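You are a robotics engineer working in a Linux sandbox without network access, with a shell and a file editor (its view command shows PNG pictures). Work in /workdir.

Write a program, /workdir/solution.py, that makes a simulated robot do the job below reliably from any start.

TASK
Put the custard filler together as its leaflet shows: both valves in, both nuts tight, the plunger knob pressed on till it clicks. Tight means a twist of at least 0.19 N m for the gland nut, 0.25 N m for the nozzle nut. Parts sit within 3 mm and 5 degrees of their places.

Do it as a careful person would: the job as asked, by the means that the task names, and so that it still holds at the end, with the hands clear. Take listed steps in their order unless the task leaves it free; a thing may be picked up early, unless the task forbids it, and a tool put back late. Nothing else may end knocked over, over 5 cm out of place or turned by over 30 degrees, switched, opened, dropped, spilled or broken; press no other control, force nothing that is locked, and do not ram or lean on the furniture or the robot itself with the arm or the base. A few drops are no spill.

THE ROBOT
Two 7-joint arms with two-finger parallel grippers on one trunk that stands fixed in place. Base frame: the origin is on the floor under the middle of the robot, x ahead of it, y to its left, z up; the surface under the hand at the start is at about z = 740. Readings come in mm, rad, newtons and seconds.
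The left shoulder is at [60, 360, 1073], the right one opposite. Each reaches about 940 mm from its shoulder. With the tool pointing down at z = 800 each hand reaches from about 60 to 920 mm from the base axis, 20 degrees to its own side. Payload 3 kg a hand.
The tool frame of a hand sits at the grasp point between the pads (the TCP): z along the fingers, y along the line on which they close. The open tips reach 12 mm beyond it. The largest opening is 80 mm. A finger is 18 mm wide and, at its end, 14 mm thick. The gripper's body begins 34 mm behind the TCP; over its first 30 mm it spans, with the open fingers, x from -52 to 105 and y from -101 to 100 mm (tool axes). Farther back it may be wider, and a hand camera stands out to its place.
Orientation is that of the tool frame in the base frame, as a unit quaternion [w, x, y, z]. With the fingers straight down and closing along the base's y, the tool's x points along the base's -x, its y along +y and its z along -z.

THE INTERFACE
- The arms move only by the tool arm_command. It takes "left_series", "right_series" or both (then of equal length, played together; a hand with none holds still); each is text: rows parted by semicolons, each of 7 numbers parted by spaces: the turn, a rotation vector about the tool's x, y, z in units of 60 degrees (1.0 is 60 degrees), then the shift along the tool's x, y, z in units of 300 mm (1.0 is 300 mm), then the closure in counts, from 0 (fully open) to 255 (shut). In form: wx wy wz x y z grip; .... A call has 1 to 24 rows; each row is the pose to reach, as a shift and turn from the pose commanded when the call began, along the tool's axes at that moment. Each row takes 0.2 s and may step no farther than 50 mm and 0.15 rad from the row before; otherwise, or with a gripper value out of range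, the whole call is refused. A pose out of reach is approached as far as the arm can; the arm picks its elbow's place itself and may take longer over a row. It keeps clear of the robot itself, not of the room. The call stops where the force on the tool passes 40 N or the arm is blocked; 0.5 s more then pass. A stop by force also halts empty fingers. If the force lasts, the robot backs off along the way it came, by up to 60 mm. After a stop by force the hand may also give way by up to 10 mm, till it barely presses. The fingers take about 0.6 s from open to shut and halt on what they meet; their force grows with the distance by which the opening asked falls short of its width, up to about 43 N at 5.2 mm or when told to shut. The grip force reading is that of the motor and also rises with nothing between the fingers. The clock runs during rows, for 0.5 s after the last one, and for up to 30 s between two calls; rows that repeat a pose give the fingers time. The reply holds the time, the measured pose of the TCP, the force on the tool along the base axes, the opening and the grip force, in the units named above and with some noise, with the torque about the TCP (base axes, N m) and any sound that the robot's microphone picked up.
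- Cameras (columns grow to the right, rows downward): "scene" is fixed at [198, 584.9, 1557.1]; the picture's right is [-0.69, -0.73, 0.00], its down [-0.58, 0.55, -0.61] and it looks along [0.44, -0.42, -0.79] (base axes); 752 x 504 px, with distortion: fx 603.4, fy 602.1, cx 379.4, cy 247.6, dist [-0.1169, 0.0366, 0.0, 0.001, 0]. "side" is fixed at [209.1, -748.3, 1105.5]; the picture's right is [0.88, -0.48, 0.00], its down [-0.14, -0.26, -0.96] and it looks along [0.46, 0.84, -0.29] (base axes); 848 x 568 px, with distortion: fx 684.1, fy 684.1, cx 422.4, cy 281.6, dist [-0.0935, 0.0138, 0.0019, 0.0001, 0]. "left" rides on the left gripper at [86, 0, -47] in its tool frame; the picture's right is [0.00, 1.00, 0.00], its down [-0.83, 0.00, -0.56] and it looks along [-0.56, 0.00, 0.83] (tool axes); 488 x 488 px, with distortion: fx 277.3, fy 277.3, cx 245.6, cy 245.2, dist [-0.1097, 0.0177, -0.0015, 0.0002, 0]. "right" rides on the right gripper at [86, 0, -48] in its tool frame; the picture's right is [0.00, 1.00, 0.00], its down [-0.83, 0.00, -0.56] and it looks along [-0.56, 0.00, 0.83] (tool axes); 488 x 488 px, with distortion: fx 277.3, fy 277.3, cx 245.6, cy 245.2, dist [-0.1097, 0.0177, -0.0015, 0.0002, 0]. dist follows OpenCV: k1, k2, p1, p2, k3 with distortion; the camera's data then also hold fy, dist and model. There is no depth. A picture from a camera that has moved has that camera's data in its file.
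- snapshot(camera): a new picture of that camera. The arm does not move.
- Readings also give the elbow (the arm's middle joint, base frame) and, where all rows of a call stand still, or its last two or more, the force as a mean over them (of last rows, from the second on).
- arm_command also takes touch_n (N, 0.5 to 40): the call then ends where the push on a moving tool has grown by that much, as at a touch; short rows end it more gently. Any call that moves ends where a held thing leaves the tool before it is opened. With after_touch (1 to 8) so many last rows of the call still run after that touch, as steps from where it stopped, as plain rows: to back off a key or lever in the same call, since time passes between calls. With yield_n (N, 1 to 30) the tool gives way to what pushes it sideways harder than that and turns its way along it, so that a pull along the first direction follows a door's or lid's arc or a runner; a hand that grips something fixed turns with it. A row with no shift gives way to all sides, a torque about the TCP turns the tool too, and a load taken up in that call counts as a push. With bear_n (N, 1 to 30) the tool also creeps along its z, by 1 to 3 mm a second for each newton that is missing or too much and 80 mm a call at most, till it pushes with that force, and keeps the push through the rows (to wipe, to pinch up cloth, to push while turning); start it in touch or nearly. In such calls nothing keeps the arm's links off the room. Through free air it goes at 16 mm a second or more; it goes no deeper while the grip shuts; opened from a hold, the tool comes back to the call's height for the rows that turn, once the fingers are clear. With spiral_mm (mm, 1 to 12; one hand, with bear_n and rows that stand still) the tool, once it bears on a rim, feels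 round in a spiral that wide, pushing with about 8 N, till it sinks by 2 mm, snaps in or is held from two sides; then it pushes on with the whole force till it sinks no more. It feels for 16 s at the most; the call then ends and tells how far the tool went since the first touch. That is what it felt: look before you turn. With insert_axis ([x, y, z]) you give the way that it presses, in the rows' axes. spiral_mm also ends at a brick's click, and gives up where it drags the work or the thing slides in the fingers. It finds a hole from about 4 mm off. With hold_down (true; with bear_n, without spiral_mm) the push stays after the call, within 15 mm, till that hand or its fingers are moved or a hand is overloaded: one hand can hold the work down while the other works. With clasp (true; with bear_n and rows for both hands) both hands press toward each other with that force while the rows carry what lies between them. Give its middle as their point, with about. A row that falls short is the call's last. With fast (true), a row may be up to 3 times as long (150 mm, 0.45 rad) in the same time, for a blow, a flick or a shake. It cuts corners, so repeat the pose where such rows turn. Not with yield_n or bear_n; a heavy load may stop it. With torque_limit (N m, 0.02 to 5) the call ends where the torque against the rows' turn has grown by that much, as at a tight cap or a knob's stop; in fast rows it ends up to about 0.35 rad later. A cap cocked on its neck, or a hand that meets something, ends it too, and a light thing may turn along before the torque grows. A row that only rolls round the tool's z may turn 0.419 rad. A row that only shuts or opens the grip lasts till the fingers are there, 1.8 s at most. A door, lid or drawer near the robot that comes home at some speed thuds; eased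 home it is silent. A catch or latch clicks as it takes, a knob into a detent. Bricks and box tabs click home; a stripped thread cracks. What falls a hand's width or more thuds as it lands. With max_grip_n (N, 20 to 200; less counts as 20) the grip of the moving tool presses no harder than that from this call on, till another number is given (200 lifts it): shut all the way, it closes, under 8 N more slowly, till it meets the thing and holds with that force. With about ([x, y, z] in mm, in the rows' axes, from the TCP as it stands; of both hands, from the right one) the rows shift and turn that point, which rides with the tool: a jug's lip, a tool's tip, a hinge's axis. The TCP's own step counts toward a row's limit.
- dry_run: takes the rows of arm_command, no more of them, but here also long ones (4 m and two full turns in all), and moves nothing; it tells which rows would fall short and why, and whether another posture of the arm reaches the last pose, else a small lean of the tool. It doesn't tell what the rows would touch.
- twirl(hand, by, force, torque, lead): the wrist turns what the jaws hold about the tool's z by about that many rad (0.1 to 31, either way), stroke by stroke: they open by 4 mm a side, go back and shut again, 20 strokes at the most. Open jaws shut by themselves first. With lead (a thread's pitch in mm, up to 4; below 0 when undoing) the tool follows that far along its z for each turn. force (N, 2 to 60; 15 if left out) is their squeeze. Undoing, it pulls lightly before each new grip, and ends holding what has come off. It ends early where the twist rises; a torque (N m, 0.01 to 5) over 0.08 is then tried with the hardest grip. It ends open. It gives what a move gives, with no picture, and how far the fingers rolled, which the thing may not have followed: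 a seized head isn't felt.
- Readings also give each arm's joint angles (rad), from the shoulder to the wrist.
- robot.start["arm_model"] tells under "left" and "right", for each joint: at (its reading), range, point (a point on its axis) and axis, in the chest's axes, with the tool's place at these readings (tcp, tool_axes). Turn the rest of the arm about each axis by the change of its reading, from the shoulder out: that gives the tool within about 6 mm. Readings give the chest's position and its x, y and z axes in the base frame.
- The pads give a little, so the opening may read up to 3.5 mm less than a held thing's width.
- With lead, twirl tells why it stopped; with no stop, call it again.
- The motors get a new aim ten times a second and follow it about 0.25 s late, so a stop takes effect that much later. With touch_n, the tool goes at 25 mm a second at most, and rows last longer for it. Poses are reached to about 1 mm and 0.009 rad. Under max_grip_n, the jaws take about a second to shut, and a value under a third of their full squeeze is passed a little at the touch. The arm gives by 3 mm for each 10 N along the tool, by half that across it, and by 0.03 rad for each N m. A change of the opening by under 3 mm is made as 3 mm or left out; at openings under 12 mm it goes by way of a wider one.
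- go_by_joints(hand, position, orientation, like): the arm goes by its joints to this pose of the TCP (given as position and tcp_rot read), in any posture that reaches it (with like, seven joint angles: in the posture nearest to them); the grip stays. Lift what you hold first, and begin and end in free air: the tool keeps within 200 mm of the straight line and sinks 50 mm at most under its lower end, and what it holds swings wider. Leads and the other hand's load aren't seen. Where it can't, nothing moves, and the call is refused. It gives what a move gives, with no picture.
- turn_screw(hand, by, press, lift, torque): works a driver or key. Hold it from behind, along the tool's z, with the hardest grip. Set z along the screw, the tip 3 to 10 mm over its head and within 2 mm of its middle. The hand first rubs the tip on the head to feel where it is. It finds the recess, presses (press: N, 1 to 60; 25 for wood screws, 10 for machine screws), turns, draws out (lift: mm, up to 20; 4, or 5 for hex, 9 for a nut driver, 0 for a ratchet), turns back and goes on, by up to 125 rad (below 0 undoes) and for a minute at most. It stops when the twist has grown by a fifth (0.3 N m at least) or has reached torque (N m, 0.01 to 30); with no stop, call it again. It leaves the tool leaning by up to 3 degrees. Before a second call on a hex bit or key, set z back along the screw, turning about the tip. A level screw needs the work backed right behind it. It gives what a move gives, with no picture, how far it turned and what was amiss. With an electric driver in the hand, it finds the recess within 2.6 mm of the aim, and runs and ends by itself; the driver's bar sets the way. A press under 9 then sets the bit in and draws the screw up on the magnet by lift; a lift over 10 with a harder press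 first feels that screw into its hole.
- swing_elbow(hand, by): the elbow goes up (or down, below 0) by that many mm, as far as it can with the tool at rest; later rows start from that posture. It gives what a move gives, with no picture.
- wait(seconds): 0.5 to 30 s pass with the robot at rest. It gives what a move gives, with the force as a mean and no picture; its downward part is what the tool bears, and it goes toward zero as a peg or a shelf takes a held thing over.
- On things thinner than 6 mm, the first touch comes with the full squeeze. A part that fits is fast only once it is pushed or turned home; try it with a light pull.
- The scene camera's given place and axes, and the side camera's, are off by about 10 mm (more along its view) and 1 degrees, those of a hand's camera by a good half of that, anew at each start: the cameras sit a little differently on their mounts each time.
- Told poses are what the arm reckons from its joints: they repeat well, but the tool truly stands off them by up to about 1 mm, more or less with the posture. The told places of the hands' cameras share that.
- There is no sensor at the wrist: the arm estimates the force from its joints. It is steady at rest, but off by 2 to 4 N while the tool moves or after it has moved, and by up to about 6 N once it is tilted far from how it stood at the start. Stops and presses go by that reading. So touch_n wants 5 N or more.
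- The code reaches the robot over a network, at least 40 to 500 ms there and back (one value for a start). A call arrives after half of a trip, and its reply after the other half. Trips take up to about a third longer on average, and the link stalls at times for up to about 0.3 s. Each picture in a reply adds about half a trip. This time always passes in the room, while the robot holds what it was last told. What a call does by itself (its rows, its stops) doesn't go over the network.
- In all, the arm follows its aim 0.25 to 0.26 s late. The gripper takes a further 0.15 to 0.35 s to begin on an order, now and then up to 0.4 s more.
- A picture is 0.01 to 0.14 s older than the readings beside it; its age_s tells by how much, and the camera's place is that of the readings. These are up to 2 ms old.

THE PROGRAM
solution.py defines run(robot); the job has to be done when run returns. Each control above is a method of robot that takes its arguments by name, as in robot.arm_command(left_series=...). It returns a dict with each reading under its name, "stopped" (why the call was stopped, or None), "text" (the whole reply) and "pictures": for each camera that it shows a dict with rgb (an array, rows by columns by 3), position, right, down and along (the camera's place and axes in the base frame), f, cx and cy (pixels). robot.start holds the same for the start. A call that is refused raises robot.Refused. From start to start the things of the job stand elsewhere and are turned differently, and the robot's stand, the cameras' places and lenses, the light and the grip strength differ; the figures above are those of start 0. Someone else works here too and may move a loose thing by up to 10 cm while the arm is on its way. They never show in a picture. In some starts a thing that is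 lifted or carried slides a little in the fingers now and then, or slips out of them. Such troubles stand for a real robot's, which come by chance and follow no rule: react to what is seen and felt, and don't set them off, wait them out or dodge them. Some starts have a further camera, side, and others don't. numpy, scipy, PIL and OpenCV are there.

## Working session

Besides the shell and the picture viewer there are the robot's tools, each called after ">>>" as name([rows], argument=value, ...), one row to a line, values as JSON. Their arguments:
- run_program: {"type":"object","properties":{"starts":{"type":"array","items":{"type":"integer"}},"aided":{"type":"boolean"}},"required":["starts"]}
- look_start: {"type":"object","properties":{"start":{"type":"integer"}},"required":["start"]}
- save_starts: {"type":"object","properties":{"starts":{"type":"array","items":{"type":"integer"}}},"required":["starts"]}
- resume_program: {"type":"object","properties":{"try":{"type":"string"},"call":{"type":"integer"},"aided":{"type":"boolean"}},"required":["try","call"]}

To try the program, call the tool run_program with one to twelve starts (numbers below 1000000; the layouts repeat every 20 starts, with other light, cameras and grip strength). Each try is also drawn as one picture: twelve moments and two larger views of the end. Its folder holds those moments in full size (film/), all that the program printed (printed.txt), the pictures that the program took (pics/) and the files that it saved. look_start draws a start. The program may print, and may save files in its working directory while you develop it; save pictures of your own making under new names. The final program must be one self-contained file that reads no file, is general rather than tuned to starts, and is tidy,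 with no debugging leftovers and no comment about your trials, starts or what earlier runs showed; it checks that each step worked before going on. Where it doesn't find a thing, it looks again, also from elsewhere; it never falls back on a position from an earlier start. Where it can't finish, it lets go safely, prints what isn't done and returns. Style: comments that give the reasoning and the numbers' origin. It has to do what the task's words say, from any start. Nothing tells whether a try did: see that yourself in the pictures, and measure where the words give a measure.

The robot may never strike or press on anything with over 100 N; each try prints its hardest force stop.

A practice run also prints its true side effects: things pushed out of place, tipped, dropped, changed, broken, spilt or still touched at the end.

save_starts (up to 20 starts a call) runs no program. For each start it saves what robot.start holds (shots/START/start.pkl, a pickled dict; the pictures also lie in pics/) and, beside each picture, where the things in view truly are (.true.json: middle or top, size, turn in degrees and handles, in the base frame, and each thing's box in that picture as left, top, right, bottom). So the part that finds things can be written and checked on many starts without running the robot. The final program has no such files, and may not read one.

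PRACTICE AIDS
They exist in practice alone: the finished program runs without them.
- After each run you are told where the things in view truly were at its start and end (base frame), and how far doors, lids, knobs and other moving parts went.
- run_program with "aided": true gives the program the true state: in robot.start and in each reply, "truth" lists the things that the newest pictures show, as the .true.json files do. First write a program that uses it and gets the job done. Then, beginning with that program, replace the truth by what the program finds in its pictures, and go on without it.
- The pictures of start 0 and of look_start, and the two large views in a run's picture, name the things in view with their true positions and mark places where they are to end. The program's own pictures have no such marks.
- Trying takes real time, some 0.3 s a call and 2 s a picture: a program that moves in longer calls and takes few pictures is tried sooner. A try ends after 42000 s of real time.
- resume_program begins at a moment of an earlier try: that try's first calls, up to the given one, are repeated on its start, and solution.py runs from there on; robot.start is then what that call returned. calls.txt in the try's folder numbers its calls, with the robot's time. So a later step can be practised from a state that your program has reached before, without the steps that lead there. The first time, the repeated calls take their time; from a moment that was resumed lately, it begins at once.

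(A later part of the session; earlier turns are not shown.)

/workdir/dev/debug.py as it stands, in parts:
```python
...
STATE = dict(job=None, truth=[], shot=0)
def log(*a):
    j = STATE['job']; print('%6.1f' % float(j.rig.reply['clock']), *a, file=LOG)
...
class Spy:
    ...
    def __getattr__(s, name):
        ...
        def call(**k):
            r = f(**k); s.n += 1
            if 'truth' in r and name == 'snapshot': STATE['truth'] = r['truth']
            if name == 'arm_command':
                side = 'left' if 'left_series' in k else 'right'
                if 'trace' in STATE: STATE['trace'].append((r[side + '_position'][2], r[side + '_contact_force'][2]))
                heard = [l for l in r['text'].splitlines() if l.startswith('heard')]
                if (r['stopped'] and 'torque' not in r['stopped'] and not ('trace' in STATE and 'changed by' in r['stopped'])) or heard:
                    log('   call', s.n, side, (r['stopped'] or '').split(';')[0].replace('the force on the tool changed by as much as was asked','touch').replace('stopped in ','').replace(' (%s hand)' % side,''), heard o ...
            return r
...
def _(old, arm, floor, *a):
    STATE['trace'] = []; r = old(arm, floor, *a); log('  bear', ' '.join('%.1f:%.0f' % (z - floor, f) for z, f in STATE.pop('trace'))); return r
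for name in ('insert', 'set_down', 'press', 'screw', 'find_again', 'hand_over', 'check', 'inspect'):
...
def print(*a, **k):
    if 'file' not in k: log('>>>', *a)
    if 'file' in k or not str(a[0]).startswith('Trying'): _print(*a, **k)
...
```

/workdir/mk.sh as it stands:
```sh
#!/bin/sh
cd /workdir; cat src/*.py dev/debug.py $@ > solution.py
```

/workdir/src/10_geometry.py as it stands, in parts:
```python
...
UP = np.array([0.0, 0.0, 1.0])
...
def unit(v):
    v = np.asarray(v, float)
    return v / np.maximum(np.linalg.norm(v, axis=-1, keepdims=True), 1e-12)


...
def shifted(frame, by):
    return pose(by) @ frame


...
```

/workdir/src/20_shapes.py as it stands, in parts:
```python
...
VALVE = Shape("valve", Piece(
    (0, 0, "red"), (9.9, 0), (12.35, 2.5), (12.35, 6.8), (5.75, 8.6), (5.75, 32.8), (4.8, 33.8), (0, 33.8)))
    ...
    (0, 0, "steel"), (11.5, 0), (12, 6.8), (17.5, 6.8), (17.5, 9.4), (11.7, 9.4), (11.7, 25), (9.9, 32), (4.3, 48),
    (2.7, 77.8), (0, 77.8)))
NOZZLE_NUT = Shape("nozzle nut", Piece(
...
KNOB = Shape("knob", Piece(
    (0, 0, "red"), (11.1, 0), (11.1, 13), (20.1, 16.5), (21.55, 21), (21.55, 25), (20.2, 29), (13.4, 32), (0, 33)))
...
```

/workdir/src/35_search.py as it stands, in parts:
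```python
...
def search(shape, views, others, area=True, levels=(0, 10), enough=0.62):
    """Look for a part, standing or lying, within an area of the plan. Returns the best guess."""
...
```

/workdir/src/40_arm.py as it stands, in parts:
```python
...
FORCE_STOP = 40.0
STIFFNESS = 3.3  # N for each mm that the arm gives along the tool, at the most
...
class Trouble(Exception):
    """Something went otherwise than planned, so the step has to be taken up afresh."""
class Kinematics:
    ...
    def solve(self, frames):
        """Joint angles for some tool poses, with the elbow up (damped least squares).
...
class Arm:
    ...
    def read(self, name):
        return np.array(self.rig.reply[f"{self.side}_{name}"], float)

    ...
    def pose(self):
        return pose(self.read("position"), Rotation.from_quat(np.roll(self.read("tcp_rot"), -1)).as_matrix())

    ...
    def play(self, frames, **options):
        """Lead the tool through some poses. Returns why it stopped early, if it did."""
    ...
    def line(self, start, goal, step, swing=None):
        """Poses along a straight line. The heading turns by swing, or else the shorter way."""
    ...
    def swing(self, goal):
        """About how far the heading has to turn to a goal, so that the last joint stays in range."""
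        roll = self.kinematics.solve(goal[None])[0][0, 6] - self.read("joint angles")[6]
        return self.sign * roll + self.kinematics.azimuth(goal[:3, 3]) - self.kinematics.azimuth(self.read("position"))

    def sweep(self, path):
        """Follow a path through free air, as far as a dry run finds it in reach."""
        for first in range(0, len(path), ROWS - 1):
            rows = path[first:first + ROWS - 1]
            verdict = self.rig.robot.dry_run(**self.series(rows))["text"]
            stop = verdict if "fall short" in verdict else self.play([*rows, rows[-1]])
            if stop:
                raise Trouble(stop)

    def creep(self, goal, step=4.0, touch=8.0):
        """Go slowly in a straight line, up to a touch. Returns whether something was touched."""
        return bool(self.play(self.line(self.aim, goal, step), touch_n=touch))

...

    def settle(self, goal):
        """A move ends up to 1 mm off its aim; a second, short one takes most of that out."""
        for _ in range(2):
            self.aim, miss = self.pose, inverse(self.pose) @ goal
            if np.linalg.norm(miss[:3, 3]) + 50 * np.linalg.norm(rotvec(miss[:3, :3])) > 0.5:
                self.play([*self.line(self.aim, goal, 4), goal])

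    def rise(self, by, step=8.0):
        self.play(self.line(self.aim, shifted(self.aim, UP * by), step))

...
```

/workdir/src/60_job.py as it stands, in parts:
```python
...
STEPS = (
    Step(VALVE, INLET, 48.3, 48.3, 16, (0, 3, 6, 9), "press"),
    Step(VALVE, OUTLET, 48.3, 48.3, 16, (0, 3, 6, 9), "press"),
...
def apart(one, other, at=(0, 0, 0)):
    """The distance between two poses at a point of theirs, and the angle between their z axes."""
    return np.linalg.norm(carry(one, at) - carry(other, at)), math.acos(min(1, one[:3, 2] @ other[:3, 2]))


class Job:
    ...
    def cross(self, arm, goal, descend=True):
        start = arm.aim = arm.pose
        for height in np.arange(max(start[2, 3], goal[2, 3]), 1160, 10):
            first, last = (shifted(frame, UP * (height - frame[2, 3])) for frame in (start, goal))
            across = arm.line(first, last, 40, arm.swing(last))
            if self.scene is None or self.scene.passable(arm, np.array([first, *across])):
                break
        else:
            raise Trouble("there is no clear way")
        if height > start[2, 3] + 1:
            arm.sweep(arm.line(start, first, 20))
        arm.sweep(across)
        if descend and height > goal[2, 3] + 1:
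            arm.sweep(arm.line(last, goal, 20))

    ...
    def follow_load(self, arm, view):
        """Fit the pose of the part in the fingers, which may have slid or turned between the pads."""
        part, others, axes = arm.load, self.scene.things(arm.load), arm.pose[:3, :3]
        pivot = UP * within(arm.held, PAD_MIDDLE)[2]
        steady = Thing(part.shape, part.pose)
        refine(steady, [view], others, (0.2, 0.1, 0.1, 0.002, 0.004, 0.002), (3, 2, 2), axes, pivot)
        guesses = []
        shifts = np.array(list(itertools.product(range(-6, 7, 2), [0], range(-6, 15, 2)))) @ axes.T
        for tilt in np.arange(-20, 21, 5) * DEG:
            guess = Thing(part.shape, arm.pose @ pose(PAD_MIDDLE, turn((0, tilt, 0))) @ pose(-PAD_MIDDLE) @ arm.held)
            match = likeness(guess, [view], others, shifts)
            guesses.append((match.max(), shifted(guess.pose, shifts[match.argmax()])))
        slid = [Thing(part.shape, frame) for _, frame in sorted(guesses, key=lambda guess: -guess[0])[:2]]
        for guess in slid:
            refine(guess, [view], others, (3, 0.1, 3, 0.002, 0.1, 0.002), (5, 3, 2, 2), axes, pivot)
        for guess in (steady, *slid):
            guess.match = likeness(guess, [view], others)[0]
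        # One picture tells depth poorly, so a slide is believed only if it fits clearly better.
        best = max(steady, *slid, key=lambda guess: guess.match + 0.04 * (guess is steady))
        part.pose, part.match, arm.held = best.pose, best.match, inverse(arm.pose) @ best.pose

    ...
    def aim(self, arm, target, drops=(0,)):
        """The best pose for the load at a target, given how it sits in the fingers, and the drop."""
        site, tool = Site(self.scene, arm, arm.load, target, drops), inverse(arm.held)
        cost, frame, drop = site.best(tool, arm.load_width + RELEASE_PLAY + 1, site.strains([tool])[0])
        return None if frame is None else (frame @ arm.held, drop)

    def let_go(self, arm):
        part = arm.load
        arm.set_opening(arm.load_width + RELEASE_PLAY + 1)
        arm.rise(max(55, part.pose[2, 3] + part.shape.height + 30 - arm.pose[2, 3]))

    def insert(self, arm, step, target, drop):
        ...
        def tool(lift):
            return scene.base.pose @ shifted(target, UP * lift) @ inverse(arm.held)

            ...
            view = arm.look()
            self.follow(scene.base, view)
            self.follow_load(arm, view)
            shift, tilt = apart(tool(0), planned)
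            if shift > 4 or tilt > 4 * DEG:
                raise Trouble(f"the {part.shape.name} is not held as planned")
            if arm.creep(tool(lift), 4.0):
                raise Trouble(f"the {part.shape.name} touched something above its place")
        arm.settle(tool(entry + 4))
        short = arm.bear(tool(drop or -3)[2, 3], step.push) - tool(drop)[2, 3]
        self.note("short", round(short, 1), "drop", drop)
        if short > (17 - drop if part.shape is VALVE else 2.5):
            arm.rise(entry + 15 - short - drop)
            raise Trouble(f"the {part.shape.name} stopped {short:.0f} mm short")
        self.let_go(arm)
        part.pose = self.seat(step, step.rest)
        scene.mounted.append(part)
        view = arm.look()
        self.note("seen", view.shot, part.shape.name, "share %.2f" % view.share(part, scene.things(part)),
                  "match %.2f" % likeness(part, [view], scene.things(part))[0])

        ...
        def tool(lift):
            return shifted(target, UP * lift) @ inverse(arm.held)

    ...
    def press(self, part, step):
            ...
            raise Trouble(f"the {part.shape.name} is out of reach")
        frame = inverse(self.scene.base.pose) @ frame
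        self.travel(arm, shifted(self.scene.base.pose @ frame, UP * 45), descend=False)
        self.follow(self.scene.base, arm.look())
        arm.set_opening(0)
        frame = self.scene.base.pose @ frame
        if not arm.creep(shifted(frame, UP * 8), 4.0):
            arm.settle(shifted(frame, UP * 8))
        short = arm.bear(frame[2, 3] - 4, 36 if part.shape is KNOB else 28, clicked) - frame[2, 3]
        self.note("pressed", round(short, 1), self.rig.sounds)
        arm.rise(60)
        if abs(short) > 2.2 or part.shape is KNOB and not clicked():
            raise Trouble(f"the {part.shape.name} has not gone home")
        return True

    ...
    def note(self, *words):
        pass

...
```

```bash
cd /workdir && export OPENBLAS_NUM_THREADS=1; python - <<'EOF'
p='src/20_shapes.py'; s=open(p).read()
s=s.replace("(2.7, 77.8), (0, 77.8)))",'(2.9, 77.8), (1.8, 77.8, "black"), (0, 77.8)))')
open(p,'w').write(s)
p='src/40_arm.py'; s=open(p).read()
a=s.index("    def creep(self"); b=s.index("    def settle(self")
s=s[:a]+'''    def creep(self, goal, step=4.0):
        """Go slowly in a straight line, up to a touch. Returns whether something was touched.

        Readings jump by some newtons in motion, so a touch counts once it comes again on the spot.
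        """
        last = np.full(3, np.inf)
        while self.play(self.line(self.aim, goal, step), touch_n=10):
            if np.linalg.norm(self.pose[:3, 3] - last) < 2:
                return True
            last = self.pose[:3, 3]
        return False

    def bear(self, floor, force, until=lambda: False):
        """Go straight down to a height, or until the hand pushes with some force; then ease off.

        From the first touch on it goes in short, still steps. Returns the height that it got to.
        """
        limit = min(self.push + force, FORCE_STOP - 2)
        self.play(self.line(self.aim, shifted(self.aim, UP * (floor - self.pose[2, 3])), 1.3), touch_n=8)
        for _ in range(40):
            step = min(3, (limit - self.push) / STIFFNESS, self.pose[2, 3] - floor)
            if step < 0.5 or until() or self.play([shifted(self.aim, -UP * step * k) for k in (0.5, 1, 1, 1)]):
                break
        height = self.pose[2, 3]
        self.rise(max(0, height - self.aim[2, 3]), 3)
        return height

'''+s[b:]
a=s.index("    def sweep(self")
s=s[:a]+'''    def reaches(self, frames):
        return np.isfinite(self.kinematics.solve(np.array(frames))[1])

    def drawn_in(self, frame, reach):
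        """A pose moved toward the shoulder till it is that near, and up to 40 mm more if out of reach."""
        out = (frame[:3, 3] - self.kinematics.points[0]) * (1, 1, 0)
        frames = [shifted(frame, unit(out) * (min(0, reach - np.linalg.norm(out)) - k)) for k in range(0, 50, 10)]
        return frames[self.reaches(frames).argmax()]

    def course(self, start, goal):
        """A level path between two poses. Far out, the tool can only turn after coming nearer."""
        path = self.line(start, goal, 40, self.swing(goal))
        if self.reaches(path).all():
            return path
        first, last = self.drawn_in(start, 650), self.drawn_in(goal, 650)
        legs = (start, first, 40), (first, last, 40, self.swing(last)), (last, goal, 40)
        return np.vstack([self.line(*leg) for leg in legs])

'''+s[a:]
open(p,'w').write(s)
p='src/60_job.py'; s=open(p).read()
s=s.replace('''            first, last = (shifted(frame, UP * (height - frame[2, 3])) for frame in (start, goal))
            across = arm.line(first, last, 40, arm.swing(last))
''','''            first, last = (arm.drawn_in(shifted(frame, UP * (height - frame[2, 3])), np.inf) for frame in (start, goal))
            across = arm.course(first, last)
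''')
s=s.replace('''        if height > start[2, 3] + 1:
            arm.sweep(arm.line(start, first, 20))
        arm.sweep(across)
        if descend and height > goal[2, 3] + 1:
''','''        if apart(start, first)[0] > 1:
            arm.sweep(arm.line(start, first, 20))
        arm.sweep(across)
        if descend and apart(last, goal)[0] > 1:
''')
s=s.replace("48.3, 48.3, 16, (0, 3","48.3, 48.3, 20, (0, 3").replace("36 if part.shape is KNOB else 28","36 if part.shape is KNOB else 30")
a=s.index("        arm.settle(tool(entry + 4))"); b=s.index("        self.let_go(arm)\n        part.pose = self.seat")
s=s[:a]+'''        # The picture tells least about the part's place along the pads, so that is where to feel about.
        along = unit(np.cross(UP, arm.pose[:3, 1]))
        for aside in (0, 2.5, -2.5, 5, -5):
            arm.settle(shifted(tool(entry + 4), aside * along))
            short = arm.bear(tool(drop or -3)[2, 3], step.push if aside == 0 else 8) - tool(drop)[2, 3]
            self.note("short", round(short, 1), "drop", drop, "aside", aside)
            if short < (18 - drop if part.shape is VALVE else 2.5):
                break
            arm.rise(tool(entry + 4)[2, 3] - arm.aim[2, 3], 4)
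        else:
            raise Trouble(f"the {part.shape.name} does not go in")
'''+s[b:]
s=s.replace("guess.match + 0.04 * (guess is steady))","guess.match + 0.07 * (guess is steady))\n        self.note('hyp', [round(g.match, 2) for g in (steady, *slid)])")
open(p,'w').write(s)
p='dev/debug.py'; s=open(p).read()
s=s.replace("STATE['trace'].append((r[side + '_position'][2], r[side + '_contact_force'][2]))","STATE['trace'].append((r[side + '_position'][2], r[side + '_contact_force'][2], np.hypot(*r[side + '_contact_force'][:2])))")
s=s.replace("""' '.join('%.1f:%.0f' % (z - floor, f) for z, f in STATE.pop('trace'))); return r""","""' '.join('%.1f:%.0f/%.0f' % (z - floor, f, l) for z, f, l in (lambda t: t if len(t) < 9 else t[:4] + t[-5:])(STATE.pop('trace')))); return r""")
s=s.replace("    if 'file' not in k: log('>>>', *a)","    if 'file' not in k: log('>>>', str(a[0])[:200])")
open(p,'w').write(s)
EOF
cat > brief.py <<'EOF'
# one-screen summary of run logs
import sys,re,glob
for pat in sys.argv[1:]:
  for d in sorted(glob.glob(f'/workdir/runs/{pat}*')):
    try: L=open(d+'/log.txt').read().splitlines()
    except OSError: continue
    print('==',d.split('/')[-1],L[-1][:40] if L else 'EMPTY'); last=None; n=0; out=[]
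    for l in L:
        t=l[7:].strip(); w=None
        if t.startswith('PICK'): m=re.match(r'PICK (.*) call \d+ (\w)\w+ lean (\S+)',t); w=f'| {m[1]} {m[2]}{m[3]}'
        elif t.startswith('>>>'): w=f'[{l[:7].strip()} '+t[4:].replace('Trying again: ','').replace('the ','')[:70]+']'
        elif t.startswith('short'): x=t.split(); w=f's{x[1]}'+(f'd{x[3]}' if x[3]!='0' else '')+(f'a{x[5]}' if len(x)>5 and x[5]!='0' else '')
        elif t.startswith('pressed'): w='p'+t.split()[1]
        elif t.startswith('stroke') and 'stop' in t: w='T'+t.split()[1]
        elif t.startswith('SET_DOWN'): w='DOWN'
        elif t.startswith('FIND_AGAIN'): w='FIND('+t.split()[1]+')'
        elif t.startswith('call') and ('limit' in t or 'blocked' in t): w='!!'+t[:60]
        elif t.startswith('call') and 'heard' in t and 'snap' not in t: w='!!'+t[t.index('heard'):][:20]
        elif t.startswith('load #'):
            m=re.search(r'moved \[(.*?)\] turn (\S+)',t); mv=[abs(float(x)) for x in m[1].split()]
            if max(mv)>1.2 or abs(float(m[2]))>1.2: w='slid'+t[5:9].strip()
        elif 'Traceback' in l or re.match(r'\w*Error',l): w=l[:150]
        if w is None: continue
        out.append(w)
    s=' '.join(out); print(s if len(s)<1100 else s[:800]+' ... '+s[-300:])
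EOF
./mk.sh; python brief.py 024_start204 024_start217
```

```text
== 024_start204 1358.5 end cpu 130
| valve l0 s0.8 p1.2 | valve r0 s-0.3 p-0.1 | nozzle r0 s0.5 | nozzle nut r-40 s0.7 T1091 T1094 | plunger r0 s0.0 | gland nut l0 s-0.3 T1087 T1089 | collar r0 s0.1 | knob r0 s0.3 p-0.2 | hopper l0 s0.5 | lid l0 s0.3
== 024_start217 1344.8 end cpu 120
| valve l0 s0.4 !!call 159 left row 5: the force on the tool passed its limit  p1.1 | valve r0 s-0.9 p-0.6 | nozzle r0 slid#33 slid#34 s6.5 [379.0 nozzle stopped 6 mm short.] s6.5 [400.5 nozzle stopped 7 mm short.] s6.5 [423.1 nozzle stopped 7 mm short.] s6.3 [443.8 nozzle stopped 6 mm short.] slid#41 s0.9 | nozzle nut r-40 s1.1 T1084 T1088 | plunger l0 s-0.2 | gland nut l0 s-0.3 T1082 T1082 | collar r0 s0.1 | knob r0 s0.9 p-0.1 | hopper l0 s1.0 | lid r0 s0.2
```

>>> run_program(starts=[17,19,200,201,202,214], aided=true)

```text
start 17: the program ran to its end; ended at 1343 s after 777 calls; force stops 0; side effects: none; picture: runs/025_start17/film.png
truly, at the start (base frame, mm): filler pump base middle [658.0, -22.0, 796.0], turned -91.0 degrees; poppet valve middle [550.0, -29.0, 757.0], turned 64.0 degrees; poppet valve middle [624.0, -267.0, 767.0], turned 37.0 degrees; pump plunger middle [557.0, 187.0, 800.0], turned -131.0 degrees; dose collar middle [752.0, -207.0, 757.0], turned -26.0 degrees; filling nozzle middle [590.0, -329.0, 789.0], turned 63.0 degrees; custard hopper middle [661.0, 324.0, 816.0], turned -88.0 degrees; hopper lid middle [474.0, 211.0, 764.0], turned 156.0 degrees; gland nut middle [491.0, 340.0, 758.0], turned -167.0 degrees; plunger knob middle [707.0, -329.0, 766.0], turned 60.0 degrees; nozzle nut middle [645.0, -415.0, 758.0], turned -90.0 degrees; hopper board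 middle [597.0, 291.0, 755.0], turned -88.0 degrees; nozzle board middle [655.0, -330.0, 747.0], turned -90.0 degrees; filler leaflet middle [960.0, 170.0, 873.0], turned -104.0 degrees
truly, at the end (base frame, mm): filler pump base middle [658.0, -22.0, 796.0], turned -91.0 degrees; poppet valve middle [660.0, 59.0, 806.0], turned -84.0 degrees; poppet valve middle [657.0, -104.0, 805.0], turned 38.0 degrees; pump plunger middle [659.0, -22.0, 838.0], turned -149.0 degrees; dose collar middle [658.0, -22.0, 866.0], turned -76.0 degrees; filling nozzle middle [657.0, -105.0, 843.0], turned 75.0 degrees; custard hopper middle [660.0, 60.0, 856.0], turned -132.0 degrees; hopper lid middle [660.0, 61.0, 929.0], turned 147.0 degrees; gland nut middle [658.0, -22.0, 850.0], turned -153.0 degrees; plunger knob middle [659.0, -22.0, 890.0], turned 140.0 degrees; nozzle nut middle [657.0, -104.0, 809.0], turned -129.0 degrees; hopper board middle [597.0, 291.0, 755.0], turned -88.0 degrees; nozzle board middle [655.0, -330.0, 747.0], turned -90.0 degrees

start 19: the program ran to its end; ended at 1293 s after 709 calls; force stops 0; side effects: none; picture: runs/025_start19/film.png
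truly, at the start (base frame, mm): filler pump base middle [575.0, -20.0, 796.0], turned -90.0 degrees; poppet valve middle [603.0, 163.0, 767.0], turned -24.0 degrees; poppet valve middle [573.0, -303.0, 767.0], turned 142.0 degrees; pump plunger middle [671.0, 221.0, 800.0], turned -79.0 degrees; dose collar middle [436.0, -406.0, 757.0], turned 67.0 degrees; filling nozzle middle [518.0, -265.0, 789.0], turned -125.0 degrees; custard hopper middle [593.0, 289.0, 816.0], turned 61.0 degrees; hopper lid middle [458.0, 56.0, 754.0], turned 53.0 degrees; gland nut middle [485.0, 186.0, 758.0], turned -121.0 degrees; plunger knob middle [603.0, -410.0, 766.0], turned 91.0 degrees; nozzle nut middle [526.0, -415.0, 758.0], turned -171.0 degrees; nozzle board middle [551.0, -332.0, 747.0], turned -92.0 degrees; hopper board middle [564.0, 302.0, 755.0], turned -107.0 degrees; filler leaflet middle [883.0, 208.0, 873.0], turned -86.0 degrees
truly, at the end (base frame, mm): filler pump base middle [575.0, -20.0, 796.0], turned -90.0 degrees; poppet valve middle [575.0, -102.0, 805.0], turned 156.0 degrees; pump plunger middle [575.0, -20.0, 838.0], turned -121.0 degrees; dose collar middle [575.0, -20.0, 866.0], turned 97.0 degrees; filling nozzle middle [576.0, -102.0, 843.0], turned -102.0 degrees; custard hopper middle [575.0, 63.0, 856.0], turned 23.0 degrees; hopper lid middle [575.0, 62.0, 929.0], turned 58.0 degrees; gland nut middle [575.0, -20.0, 850.0], turned -105.0 degrees; plunger knob middle [575.0, -20.0, 890.0], turned 134.0 degrees; nozzle nut middle [575.0, -102.0, 809.0], turned -88.0 degrees; checked napkin middle [675.0, -644.0, 758.0], its own corners [[712.0, -611.0, 741.0], [771.0, -702.0, 741.0], [687.0, -741.0, 741.0], [545.0, -535.0, 741.0]],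 28% lying open; nozzle board middle [551.0, -332.0, 747.0], turned -92.0 degrees; hopper board middle [564.0, 302.0, 755.0], turned -107.0 degrees

start 200: the program ran to its end; ended at 641 s after 363 calls; force stops 0; side effects: none; picture: runs/025_start200/film.png
truly, at the start (base frame, mm): filler pump base middle [613.0, 23.0, 796.0], turned 166.0 degrees; poppet valve middle [408.0, 196.0, 750.0], turned 77.0 degrees; poppet valve middle [621.0, -226.0, 767.0], turned -15.0 degrees; pump plunger middle [452.0, 414.0, 800.0], turned -7.0 degrees; dose collar middle [504.0, -94.0, 747.0], turned 71.0 degrees; filling nozzle middle [565.0, -236.0, 789.0], turned -12.0 degrees; custard hopper middle [593.0, 360.0, 816.0], turned 112.0 degrees; hopper lid middle [485.0, 302.0, 764.0], turned -79.0 degrees; gland nut middle [664.0, 473.0, 758.0], turned -165.0 degrees; plunger knob middle [684.0, -353.0, 766.0], turned 86.0 degrees; nozzle nut middle [595.0, -365.0, 758.0], turned -90.0 degrees; hopper board middle [574.0, 340.0, 755.0], turned -80.0 degrees; nozzle board middle [605.0, -280.0, 747.0], turned -90.0 degrees
truly, at the end (base frame, mm): filler pump base middle [612.0, 23.0, 796.0], turned 167.0 degrees; poppet valve middle [533.0, 42.0, 806.0], turned 43.0 degrees; poppet valve middle [692.0, 4.0, 805.0], turned -32.0 degrees; pump plunger middle [452.0, 414.0, 800.0], turned -7.0 degrees; dose collar middle [504.0, -94.0, 747.0], turned 71.0 degrees; filling nozzle middle [532.0, 42.0, 843.0], turned 15.0 degrees; custard hopper middle [593.0, 360.0, 816.0], turned 112.0 degrees; hopper lid middle [485.0, 302.0, 764.0], turned -79.0 degrees; gland nut middle [664.0, 473.0, 758.0], turned -165.0 degrees; plunger knob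 middle [684.0, -353.0, 766.0], turned 86.0 degrees; nozzle nut middle [532.0, 41.0, 809.0], turned 15.0 degrees; hopper board middle [574.0, 340.0, 755.0], turned -80.0 degrees; checked napkin middle [725.0, -594.0, 758.0], its own corners [[762.0, -561.0, 741.0], [821.0, -652.0, 741.0], [737.0, -691.0, 741.0], [595.0, -485.0, 741.0]], 28% lying open; nozzle board middle [605.0, -280.0, 747.0], turned -90.0 degrees
Not finished: the plunger could not be fitted.

start 201: the program ran to its end; ended at 2412 s after 1608 calls; force stops 0; side effects: none; picture: runs/025_start201/film.png
truly, at the start (base frame, mm): filler pump base middle [762.0, 29.0, 796.0], turned -16.0 degrees; poppet valve middle [737.0, 432.0, 767.0], turned -152.0 degrees; poppet valve middle [760.0, -311.0, 767.0], turned 80.0 degrees; pump plunger middle [871.0, 232.0, 750.0], turned 84.0 degrees; dose collar middle [617.0, -251.0, 757.0], turned -121.0 degrees; filling nozzle middle [706.0, -266.0, 789.0], turned -167.0 degrees; custard hopper middle [739.0, 342.0, 816.0], turned -91.0 degrees; hopper lid middle [558.0, 388.0, 764.0], turned -8.0 degrees; gland nut middle [500.0, 309.0, 748.0], turned -54.0 degrees; plunger knob middle [748.0, -395.0, 766.0], turned -178.0 degrees; nozzle nut middle [657.0, -411.0, 758.0], turned -38.0 degrees; hopper board middle [673.0, 314.0, 755.0], turned -91.0 degrees; nozzle board middle [693.0, -334.0, 747.0], turned -93.0 degrees; filler leaflet middle [1020.0, 265.0, 873.0], turned -92.0 degrees
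truly, at the end (base frame, mm): filler pump base middle [763.0, 28.0, 796.0], turned -17.0 degrees; poppet valve middle [684.0, 52.0, 805.0], turned -121.0 degrees; poppet valve middle [841.0, 5.0, 805.0], turned 65.0 degrees; pump plunger middle [762.0, 28.0, 838.0], turned -155.0 degrees; dose collar middle [763.0, 28.0, 866.0], turned -104.0 degrees; filling nozzle middle [841.0, 5.0, 843.0], turned -107.0 degrees; custard hopper middle [684.0, 52.0, 856.0], turned -114.0 degrees; hopper lid middle [685.0, 52.0, 929.0], turned -39.0 degrees; gland nut middle [763.0, 28.0, 850.0], turned -76.0 degrees; plunger knob middle [762.0, 28.0, 890.0], turned -139.0 degrees; nozzle nut middle [841.0, 4.0, 809.0], turned 170.0 degrees; nozzle board middle [693.0, -334.0, 747.0], turned -93.0 degrees; hopper board middle [673.0, 314.0, 755.0], turned -91.0 degrees

start 202: the program ran to its end; ended at 1187 s after 705 calls; force stops 1, the hardest at 43 N; side effects: none; picture: runs/025_start202/film.png
truly, at the start (base frame, mm): filler pump base middle [500.0, -28.0, 796.0], turned 160.0 degrees; poppet valve middle [587.0, 89.0, 750.0], turned 166.0 degrees; poppet valve middle [495.0, -260.0, 767.0], turned -90.0 degrees; pump plunger middle [446.0, 222.0, 800.0], turned 157.0 degrees; dose collar middle [397.0, -382.0, 753.0], turned 89.0 degrees; filling nozzle middle [554.0, -265.0, 789.0], turned -52.0 degrees; custard hopper middle [613.0, 361.0, 816.0], turned 128.0 degrees; hopper lid middle [459.0, 443.0, 764.0], turned -174.0 degrees; gland nut middle [666.0, 179.0, 748.0], turned 118.0 degrees; plunger knob middle [630.0, -360.0, 766.0], turned -90.0 degrees; nozzle nut middle [499.0, -393.0, 758.0], turned 23.0 degrees; hopper board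 middle [532.0, 308.0, 755.0], turned -108.0 degrees; nozzle board middle [555.0, -330.0, 747.0], turned -90.0 degrees; filler leaflet middle [870.0, 173.0, 873.0], turned -84.0 degrees
truly, at the end (base frame, mm): filler pump base middle [499.0, -28.0, 796.0], turned 160.0 degrees; poppet valve middle [422.0, -1.0, 805.0], turned 145.0 degrees; poppet valve middle [576.0, -56.0, 805.0], turned -79.0 degrees; pump plunger middle [499.0, -28.0, 838.0], turned 129.0 degrees; dose collar middle [499.0, -28.0, 866.0], turned 122.0 degrees; filling nozzle middle [422.0, -1.0, 843.0], turned -23.0 degrees; custard hopper middle [576.0, -56.0, 856.0], turned 92.0 degrees; hopper lid middle [577.0, -56.0, 929.0], turned -137.0 degrees; gland nut middle [499.0, -28.0, 850.0], turned 82.0 degrees; plunger knob middle [499.0, -28.0, 890.0], turned -63.0 degrees; nozzle nut middle [422.0, -1.0, 809.0], turned 83.0 degrees; checked napkin middle [675.0, -644.0, 758.0], its own corners [[712.0, -611.0, 741.0], [771.0, -702.0, 741.0], [687.0, -741.0, 741.0], [545.0, -535.0, 741.0]], 28% lying open; nozzle board middle [555.0, -330.0, 747.0], turned -90.0 degrees; hopper board middle [532.0, 308.0, 755.0], turned -108.0 degrees

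start 214: the program ran to its end; ended at 2036 s after 1003 calls; force stops 0; side effects: none; picture: runs/025_start214/film.png
truly, at the start (base frame, mm): filler pump base middle [749.0, 80.0, 796.0], turned 96.0 degrees; poppet valve middle [913.0, 539.0, 750.0], turned 68.0 degrees; poppet valve middle [717.0, -204.0, 767.0], turned 78.0 degrees; pump plunger middle [587.0, 206.0, 790.0], turned -129.0 degrees; dose collar middle [647.0, -27.0, 747.0], turned -143.0 degrees; filling nozzle middle [825.0, -160.0, 789.0], turned -90.0 degrees; custard hopper middle [737.0, 458.0, 816.0], turned -32.0 degrees; hopper lid middle [781.0, 589.0, 763.0], turned -23.0 degrees; gland nut middle [830.0, 410.0, 758.0], turned -131.0 degrees; plunger knob middle [830.0, -260.0, 766.0], turned -90.0 degrees; nozzle nut middle [745.0, -315.0, 758.0], turned -90.0 degrees; nozzle board middle [755.0, -230.0, 747.0], turned -90.0 degrees; hopper board middle [735.0, 438.0, 755.0], turned -86.0 degrees
truly, at the end (base frame, mm): filler pump base middle [748.0, 80.0, 796.0], turned 97.0 degrees; poppet valve middle [740.0, 162.0, 806.0], turned -92.0 degrees; poppet valve middle [758.0, -1.0, 805.0], turned 86.0 degrees; pump plunger middle [614.0, 47.0, 750.0], turned 159.0 degrees; dose collar middle [647.0, -27.0, 747.0], turned -144.0 degrees; filling nozzle middle [739.0, 162.0, 843.0], turned -49.0 degrees; custard hopper middle [692.0, -165.0, 816.0], turned -93.0 degrees; hopper lid middle [781.0, 589.0, 763.0], turned -23.0 degrees; gland nut middle [830.0, 410.0, 758.0], turned -131.0 degrees; plunger knob middle [830.0, -260.0, 766.0], turned -90.0 degrees; nozzle nut middle [739.0, 162.0, 809.0], turned 137.0 degrees; hopper board middle [735.0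, 438.0, 755.0], turned -86.0 degrees
Not finished: the plunger could not be fitted.
```

```bash
cd /workdir && python brief.py 025
```

```text
== 025_start17 1343.0 end cpu 83
| valve r0 !!heard: thud'] [550.  [167.5 valve slipped out of fingers.] FIND(valve) | valve l105 DOWN FIND(valve) | valve l58 s-0.3d9 p0.5 | valve r0 s-0.7 p0.2 | nozzle r0 s7.1 s1.1a2.5 | nozzle nut r-40 s0.7 T1072 T1088 T1108 T1108 | plunger r0 s-0.3 | gland nut l0 s0.0 T1086 T1092 | collar r0 [1096.7 collar is not where it was.] FIND(collar) | collar r0 s0.6 | knob r0 s0.8 p0.7 | hopper l0 s0.5 | lid r0 s0.6
== 025_start19 1292.6 end cpu 85
| valve r0 s0.4 p0.4 | valve r0 s-0.6 p-0.7 | nozzle r0 s0.8 | nozzle nut r-40 s0.7 T561 T1082 T1084 | plunger l0 s0.1 | gland nut r0 [759.0 gland nut is not where it was.] FIND(gland) | gland nut r0 s0.0 T1090 T1091 | collar r0 s-0.0 | knob r0 slid#69 s2.2 p0.2 | hopper l0 s0.5 | lid l0 s1.2
== 025_start200  641.4 end cpu 104
| valve r0 s-0.8 p-1.6 | valve r58 [241.2 right hand would fall short: row 2, 3, 4, 5, 6, 7, 8, 9, 10, 11, 12, 1] s7.4d9 p-0.7 | nozzle r0 s0.7 | nozzle nut r-40 s0.6 T1087 T1088 [599.6 no grasp takes plunger to its place.] [599.6 no grasp takes plunger to its place.] [599.6 no grasp takes plunger to its place.] [599.6 no grasp takes plunger to its place.] [599.6 no grasp takes plunger to its place.] [599.6 no grasp takes plunger to its place.] [599.6 no grasp takes plunger to its place.] [599.6 no grasp takes plunger to its place.] [599.6 no grasp takes plunger to its place.] [599.6 no grasp takes plunger to its place.] [599.6 no grasp takes plunger to its place.] [599.6 no grasp takes plunger to its place.] [599.6 no grasp takes plunger to its place.] [599.6 no grasp takes plunger to its place.] [599.6 no grasp takes plunger to its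 place.] [599.6 no grasp takes plunger to its place.] [599.6 Not finished: plunger could not be fitted.]
== 025_start201 2412.3 end cpu 120
| valve l0 s-1.1 p-0.2 | valve r30 [249.2 valve is not where it was.] FIND(valve) | valve r30 s-0.5d3 p0.7 | nozzle r30 s8.5 s3.1a2.5 s8.7a-2.5 s20.6a5 s9.0a-5 [462.0 nozzle does not go in.] slid#40 [464.7 nozzle is not held as planned.] s0.3 | nozzle nut r-40 !!heard: thud'] [ 657. [515.5 nozzle nut slipped out of fingers.] FIND(nozzle) | nozzle nut r-40 s1.1 T1082 T1085 | plunger l-105 DOWN [1751.1 plunger slipped out of fingers.] FIND(plunger) | plunger l-105 DOWN FIND(plunger) | plunger l-74 slid#70 s-0.5 | gland nut l0 s0.3 T1083 T1085 | collar r10 slid#83 [2180.6 collar is not held as planned.] s1.5 | knob r10 s1.5 p0.8 | hopper l0 s0.2 | lid l0 s0.4
== 025_start202 1187.3 end cpu 81
| valve l0 s-1.1 p-0.0 | valve l-105 DOWN FIND(valve) | valve l58 s2.2d9 !!call 233 left row 2: the force on the tool passed its limit  p0.2 | nozzle r0 s0.6 | nozzle nut r-40 s1.2 T1087 T1090 | plunger r0 s-0.2 | gland nut l0 s-0.2 T1090 T1091 | collar r74 s0.1 | knob r0 s0.7 p0.3 | hopper l0 s0.8 | lid l0 s0.7
== 025_start214 2036.0 end cpu 314
| valve r0 s-0.3 p0.3 | hopper l0 DOWN FIND(hopper) | valve l-148 [341.5 valve has shifted.] | valve l-148 [355.4 valve is not where it was.] FIND(valve) | valve l-148 DOWN !!heard: thud'] [676.3 [415.9 valve slipped out of fingers.] FIND(valve) | valve l105 DOWN FIND(valve) | valve r105 DOWN [562.5 valve slipped out of fingers.] FIND(valve) | valve l0 s0.8 p1.2 | nozzle r30 s0.7 | nozzle nut r-30 !!heard: thud'] [624.2 [805.2 nozzle nut slipped out of fingers.] FIND(nozzle) | nozzle nut l-40 s1.0 T1098 T1104 | plunger l0 !!heard: thud'] [586.7 [1234.2 plunger slipped out of fingers.] FIND(plunger) | hopper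 r0 DOWN FIND(hopper) | plunger l90 DOWN FIND(plunger) | plunger r-74 [1482.9 plunger is not where it was.] FIND(plunger) | plunger r-74 [1529.8 plunger is not where it was.] FIND(plunge ... nger r-74 [1890.2 plunger is not where it was.] FIND(plunger) | plunger r-74 [1935.5 plunger is not where it was.] FIND(plunger) | plunger r-74 [1982.0 plunger is not where it was.] FIND(plunger) | plunger r-74 [2025.5 plunger is not where it was.] [2025.5 Not finished: plunger could not be fitted.]
```

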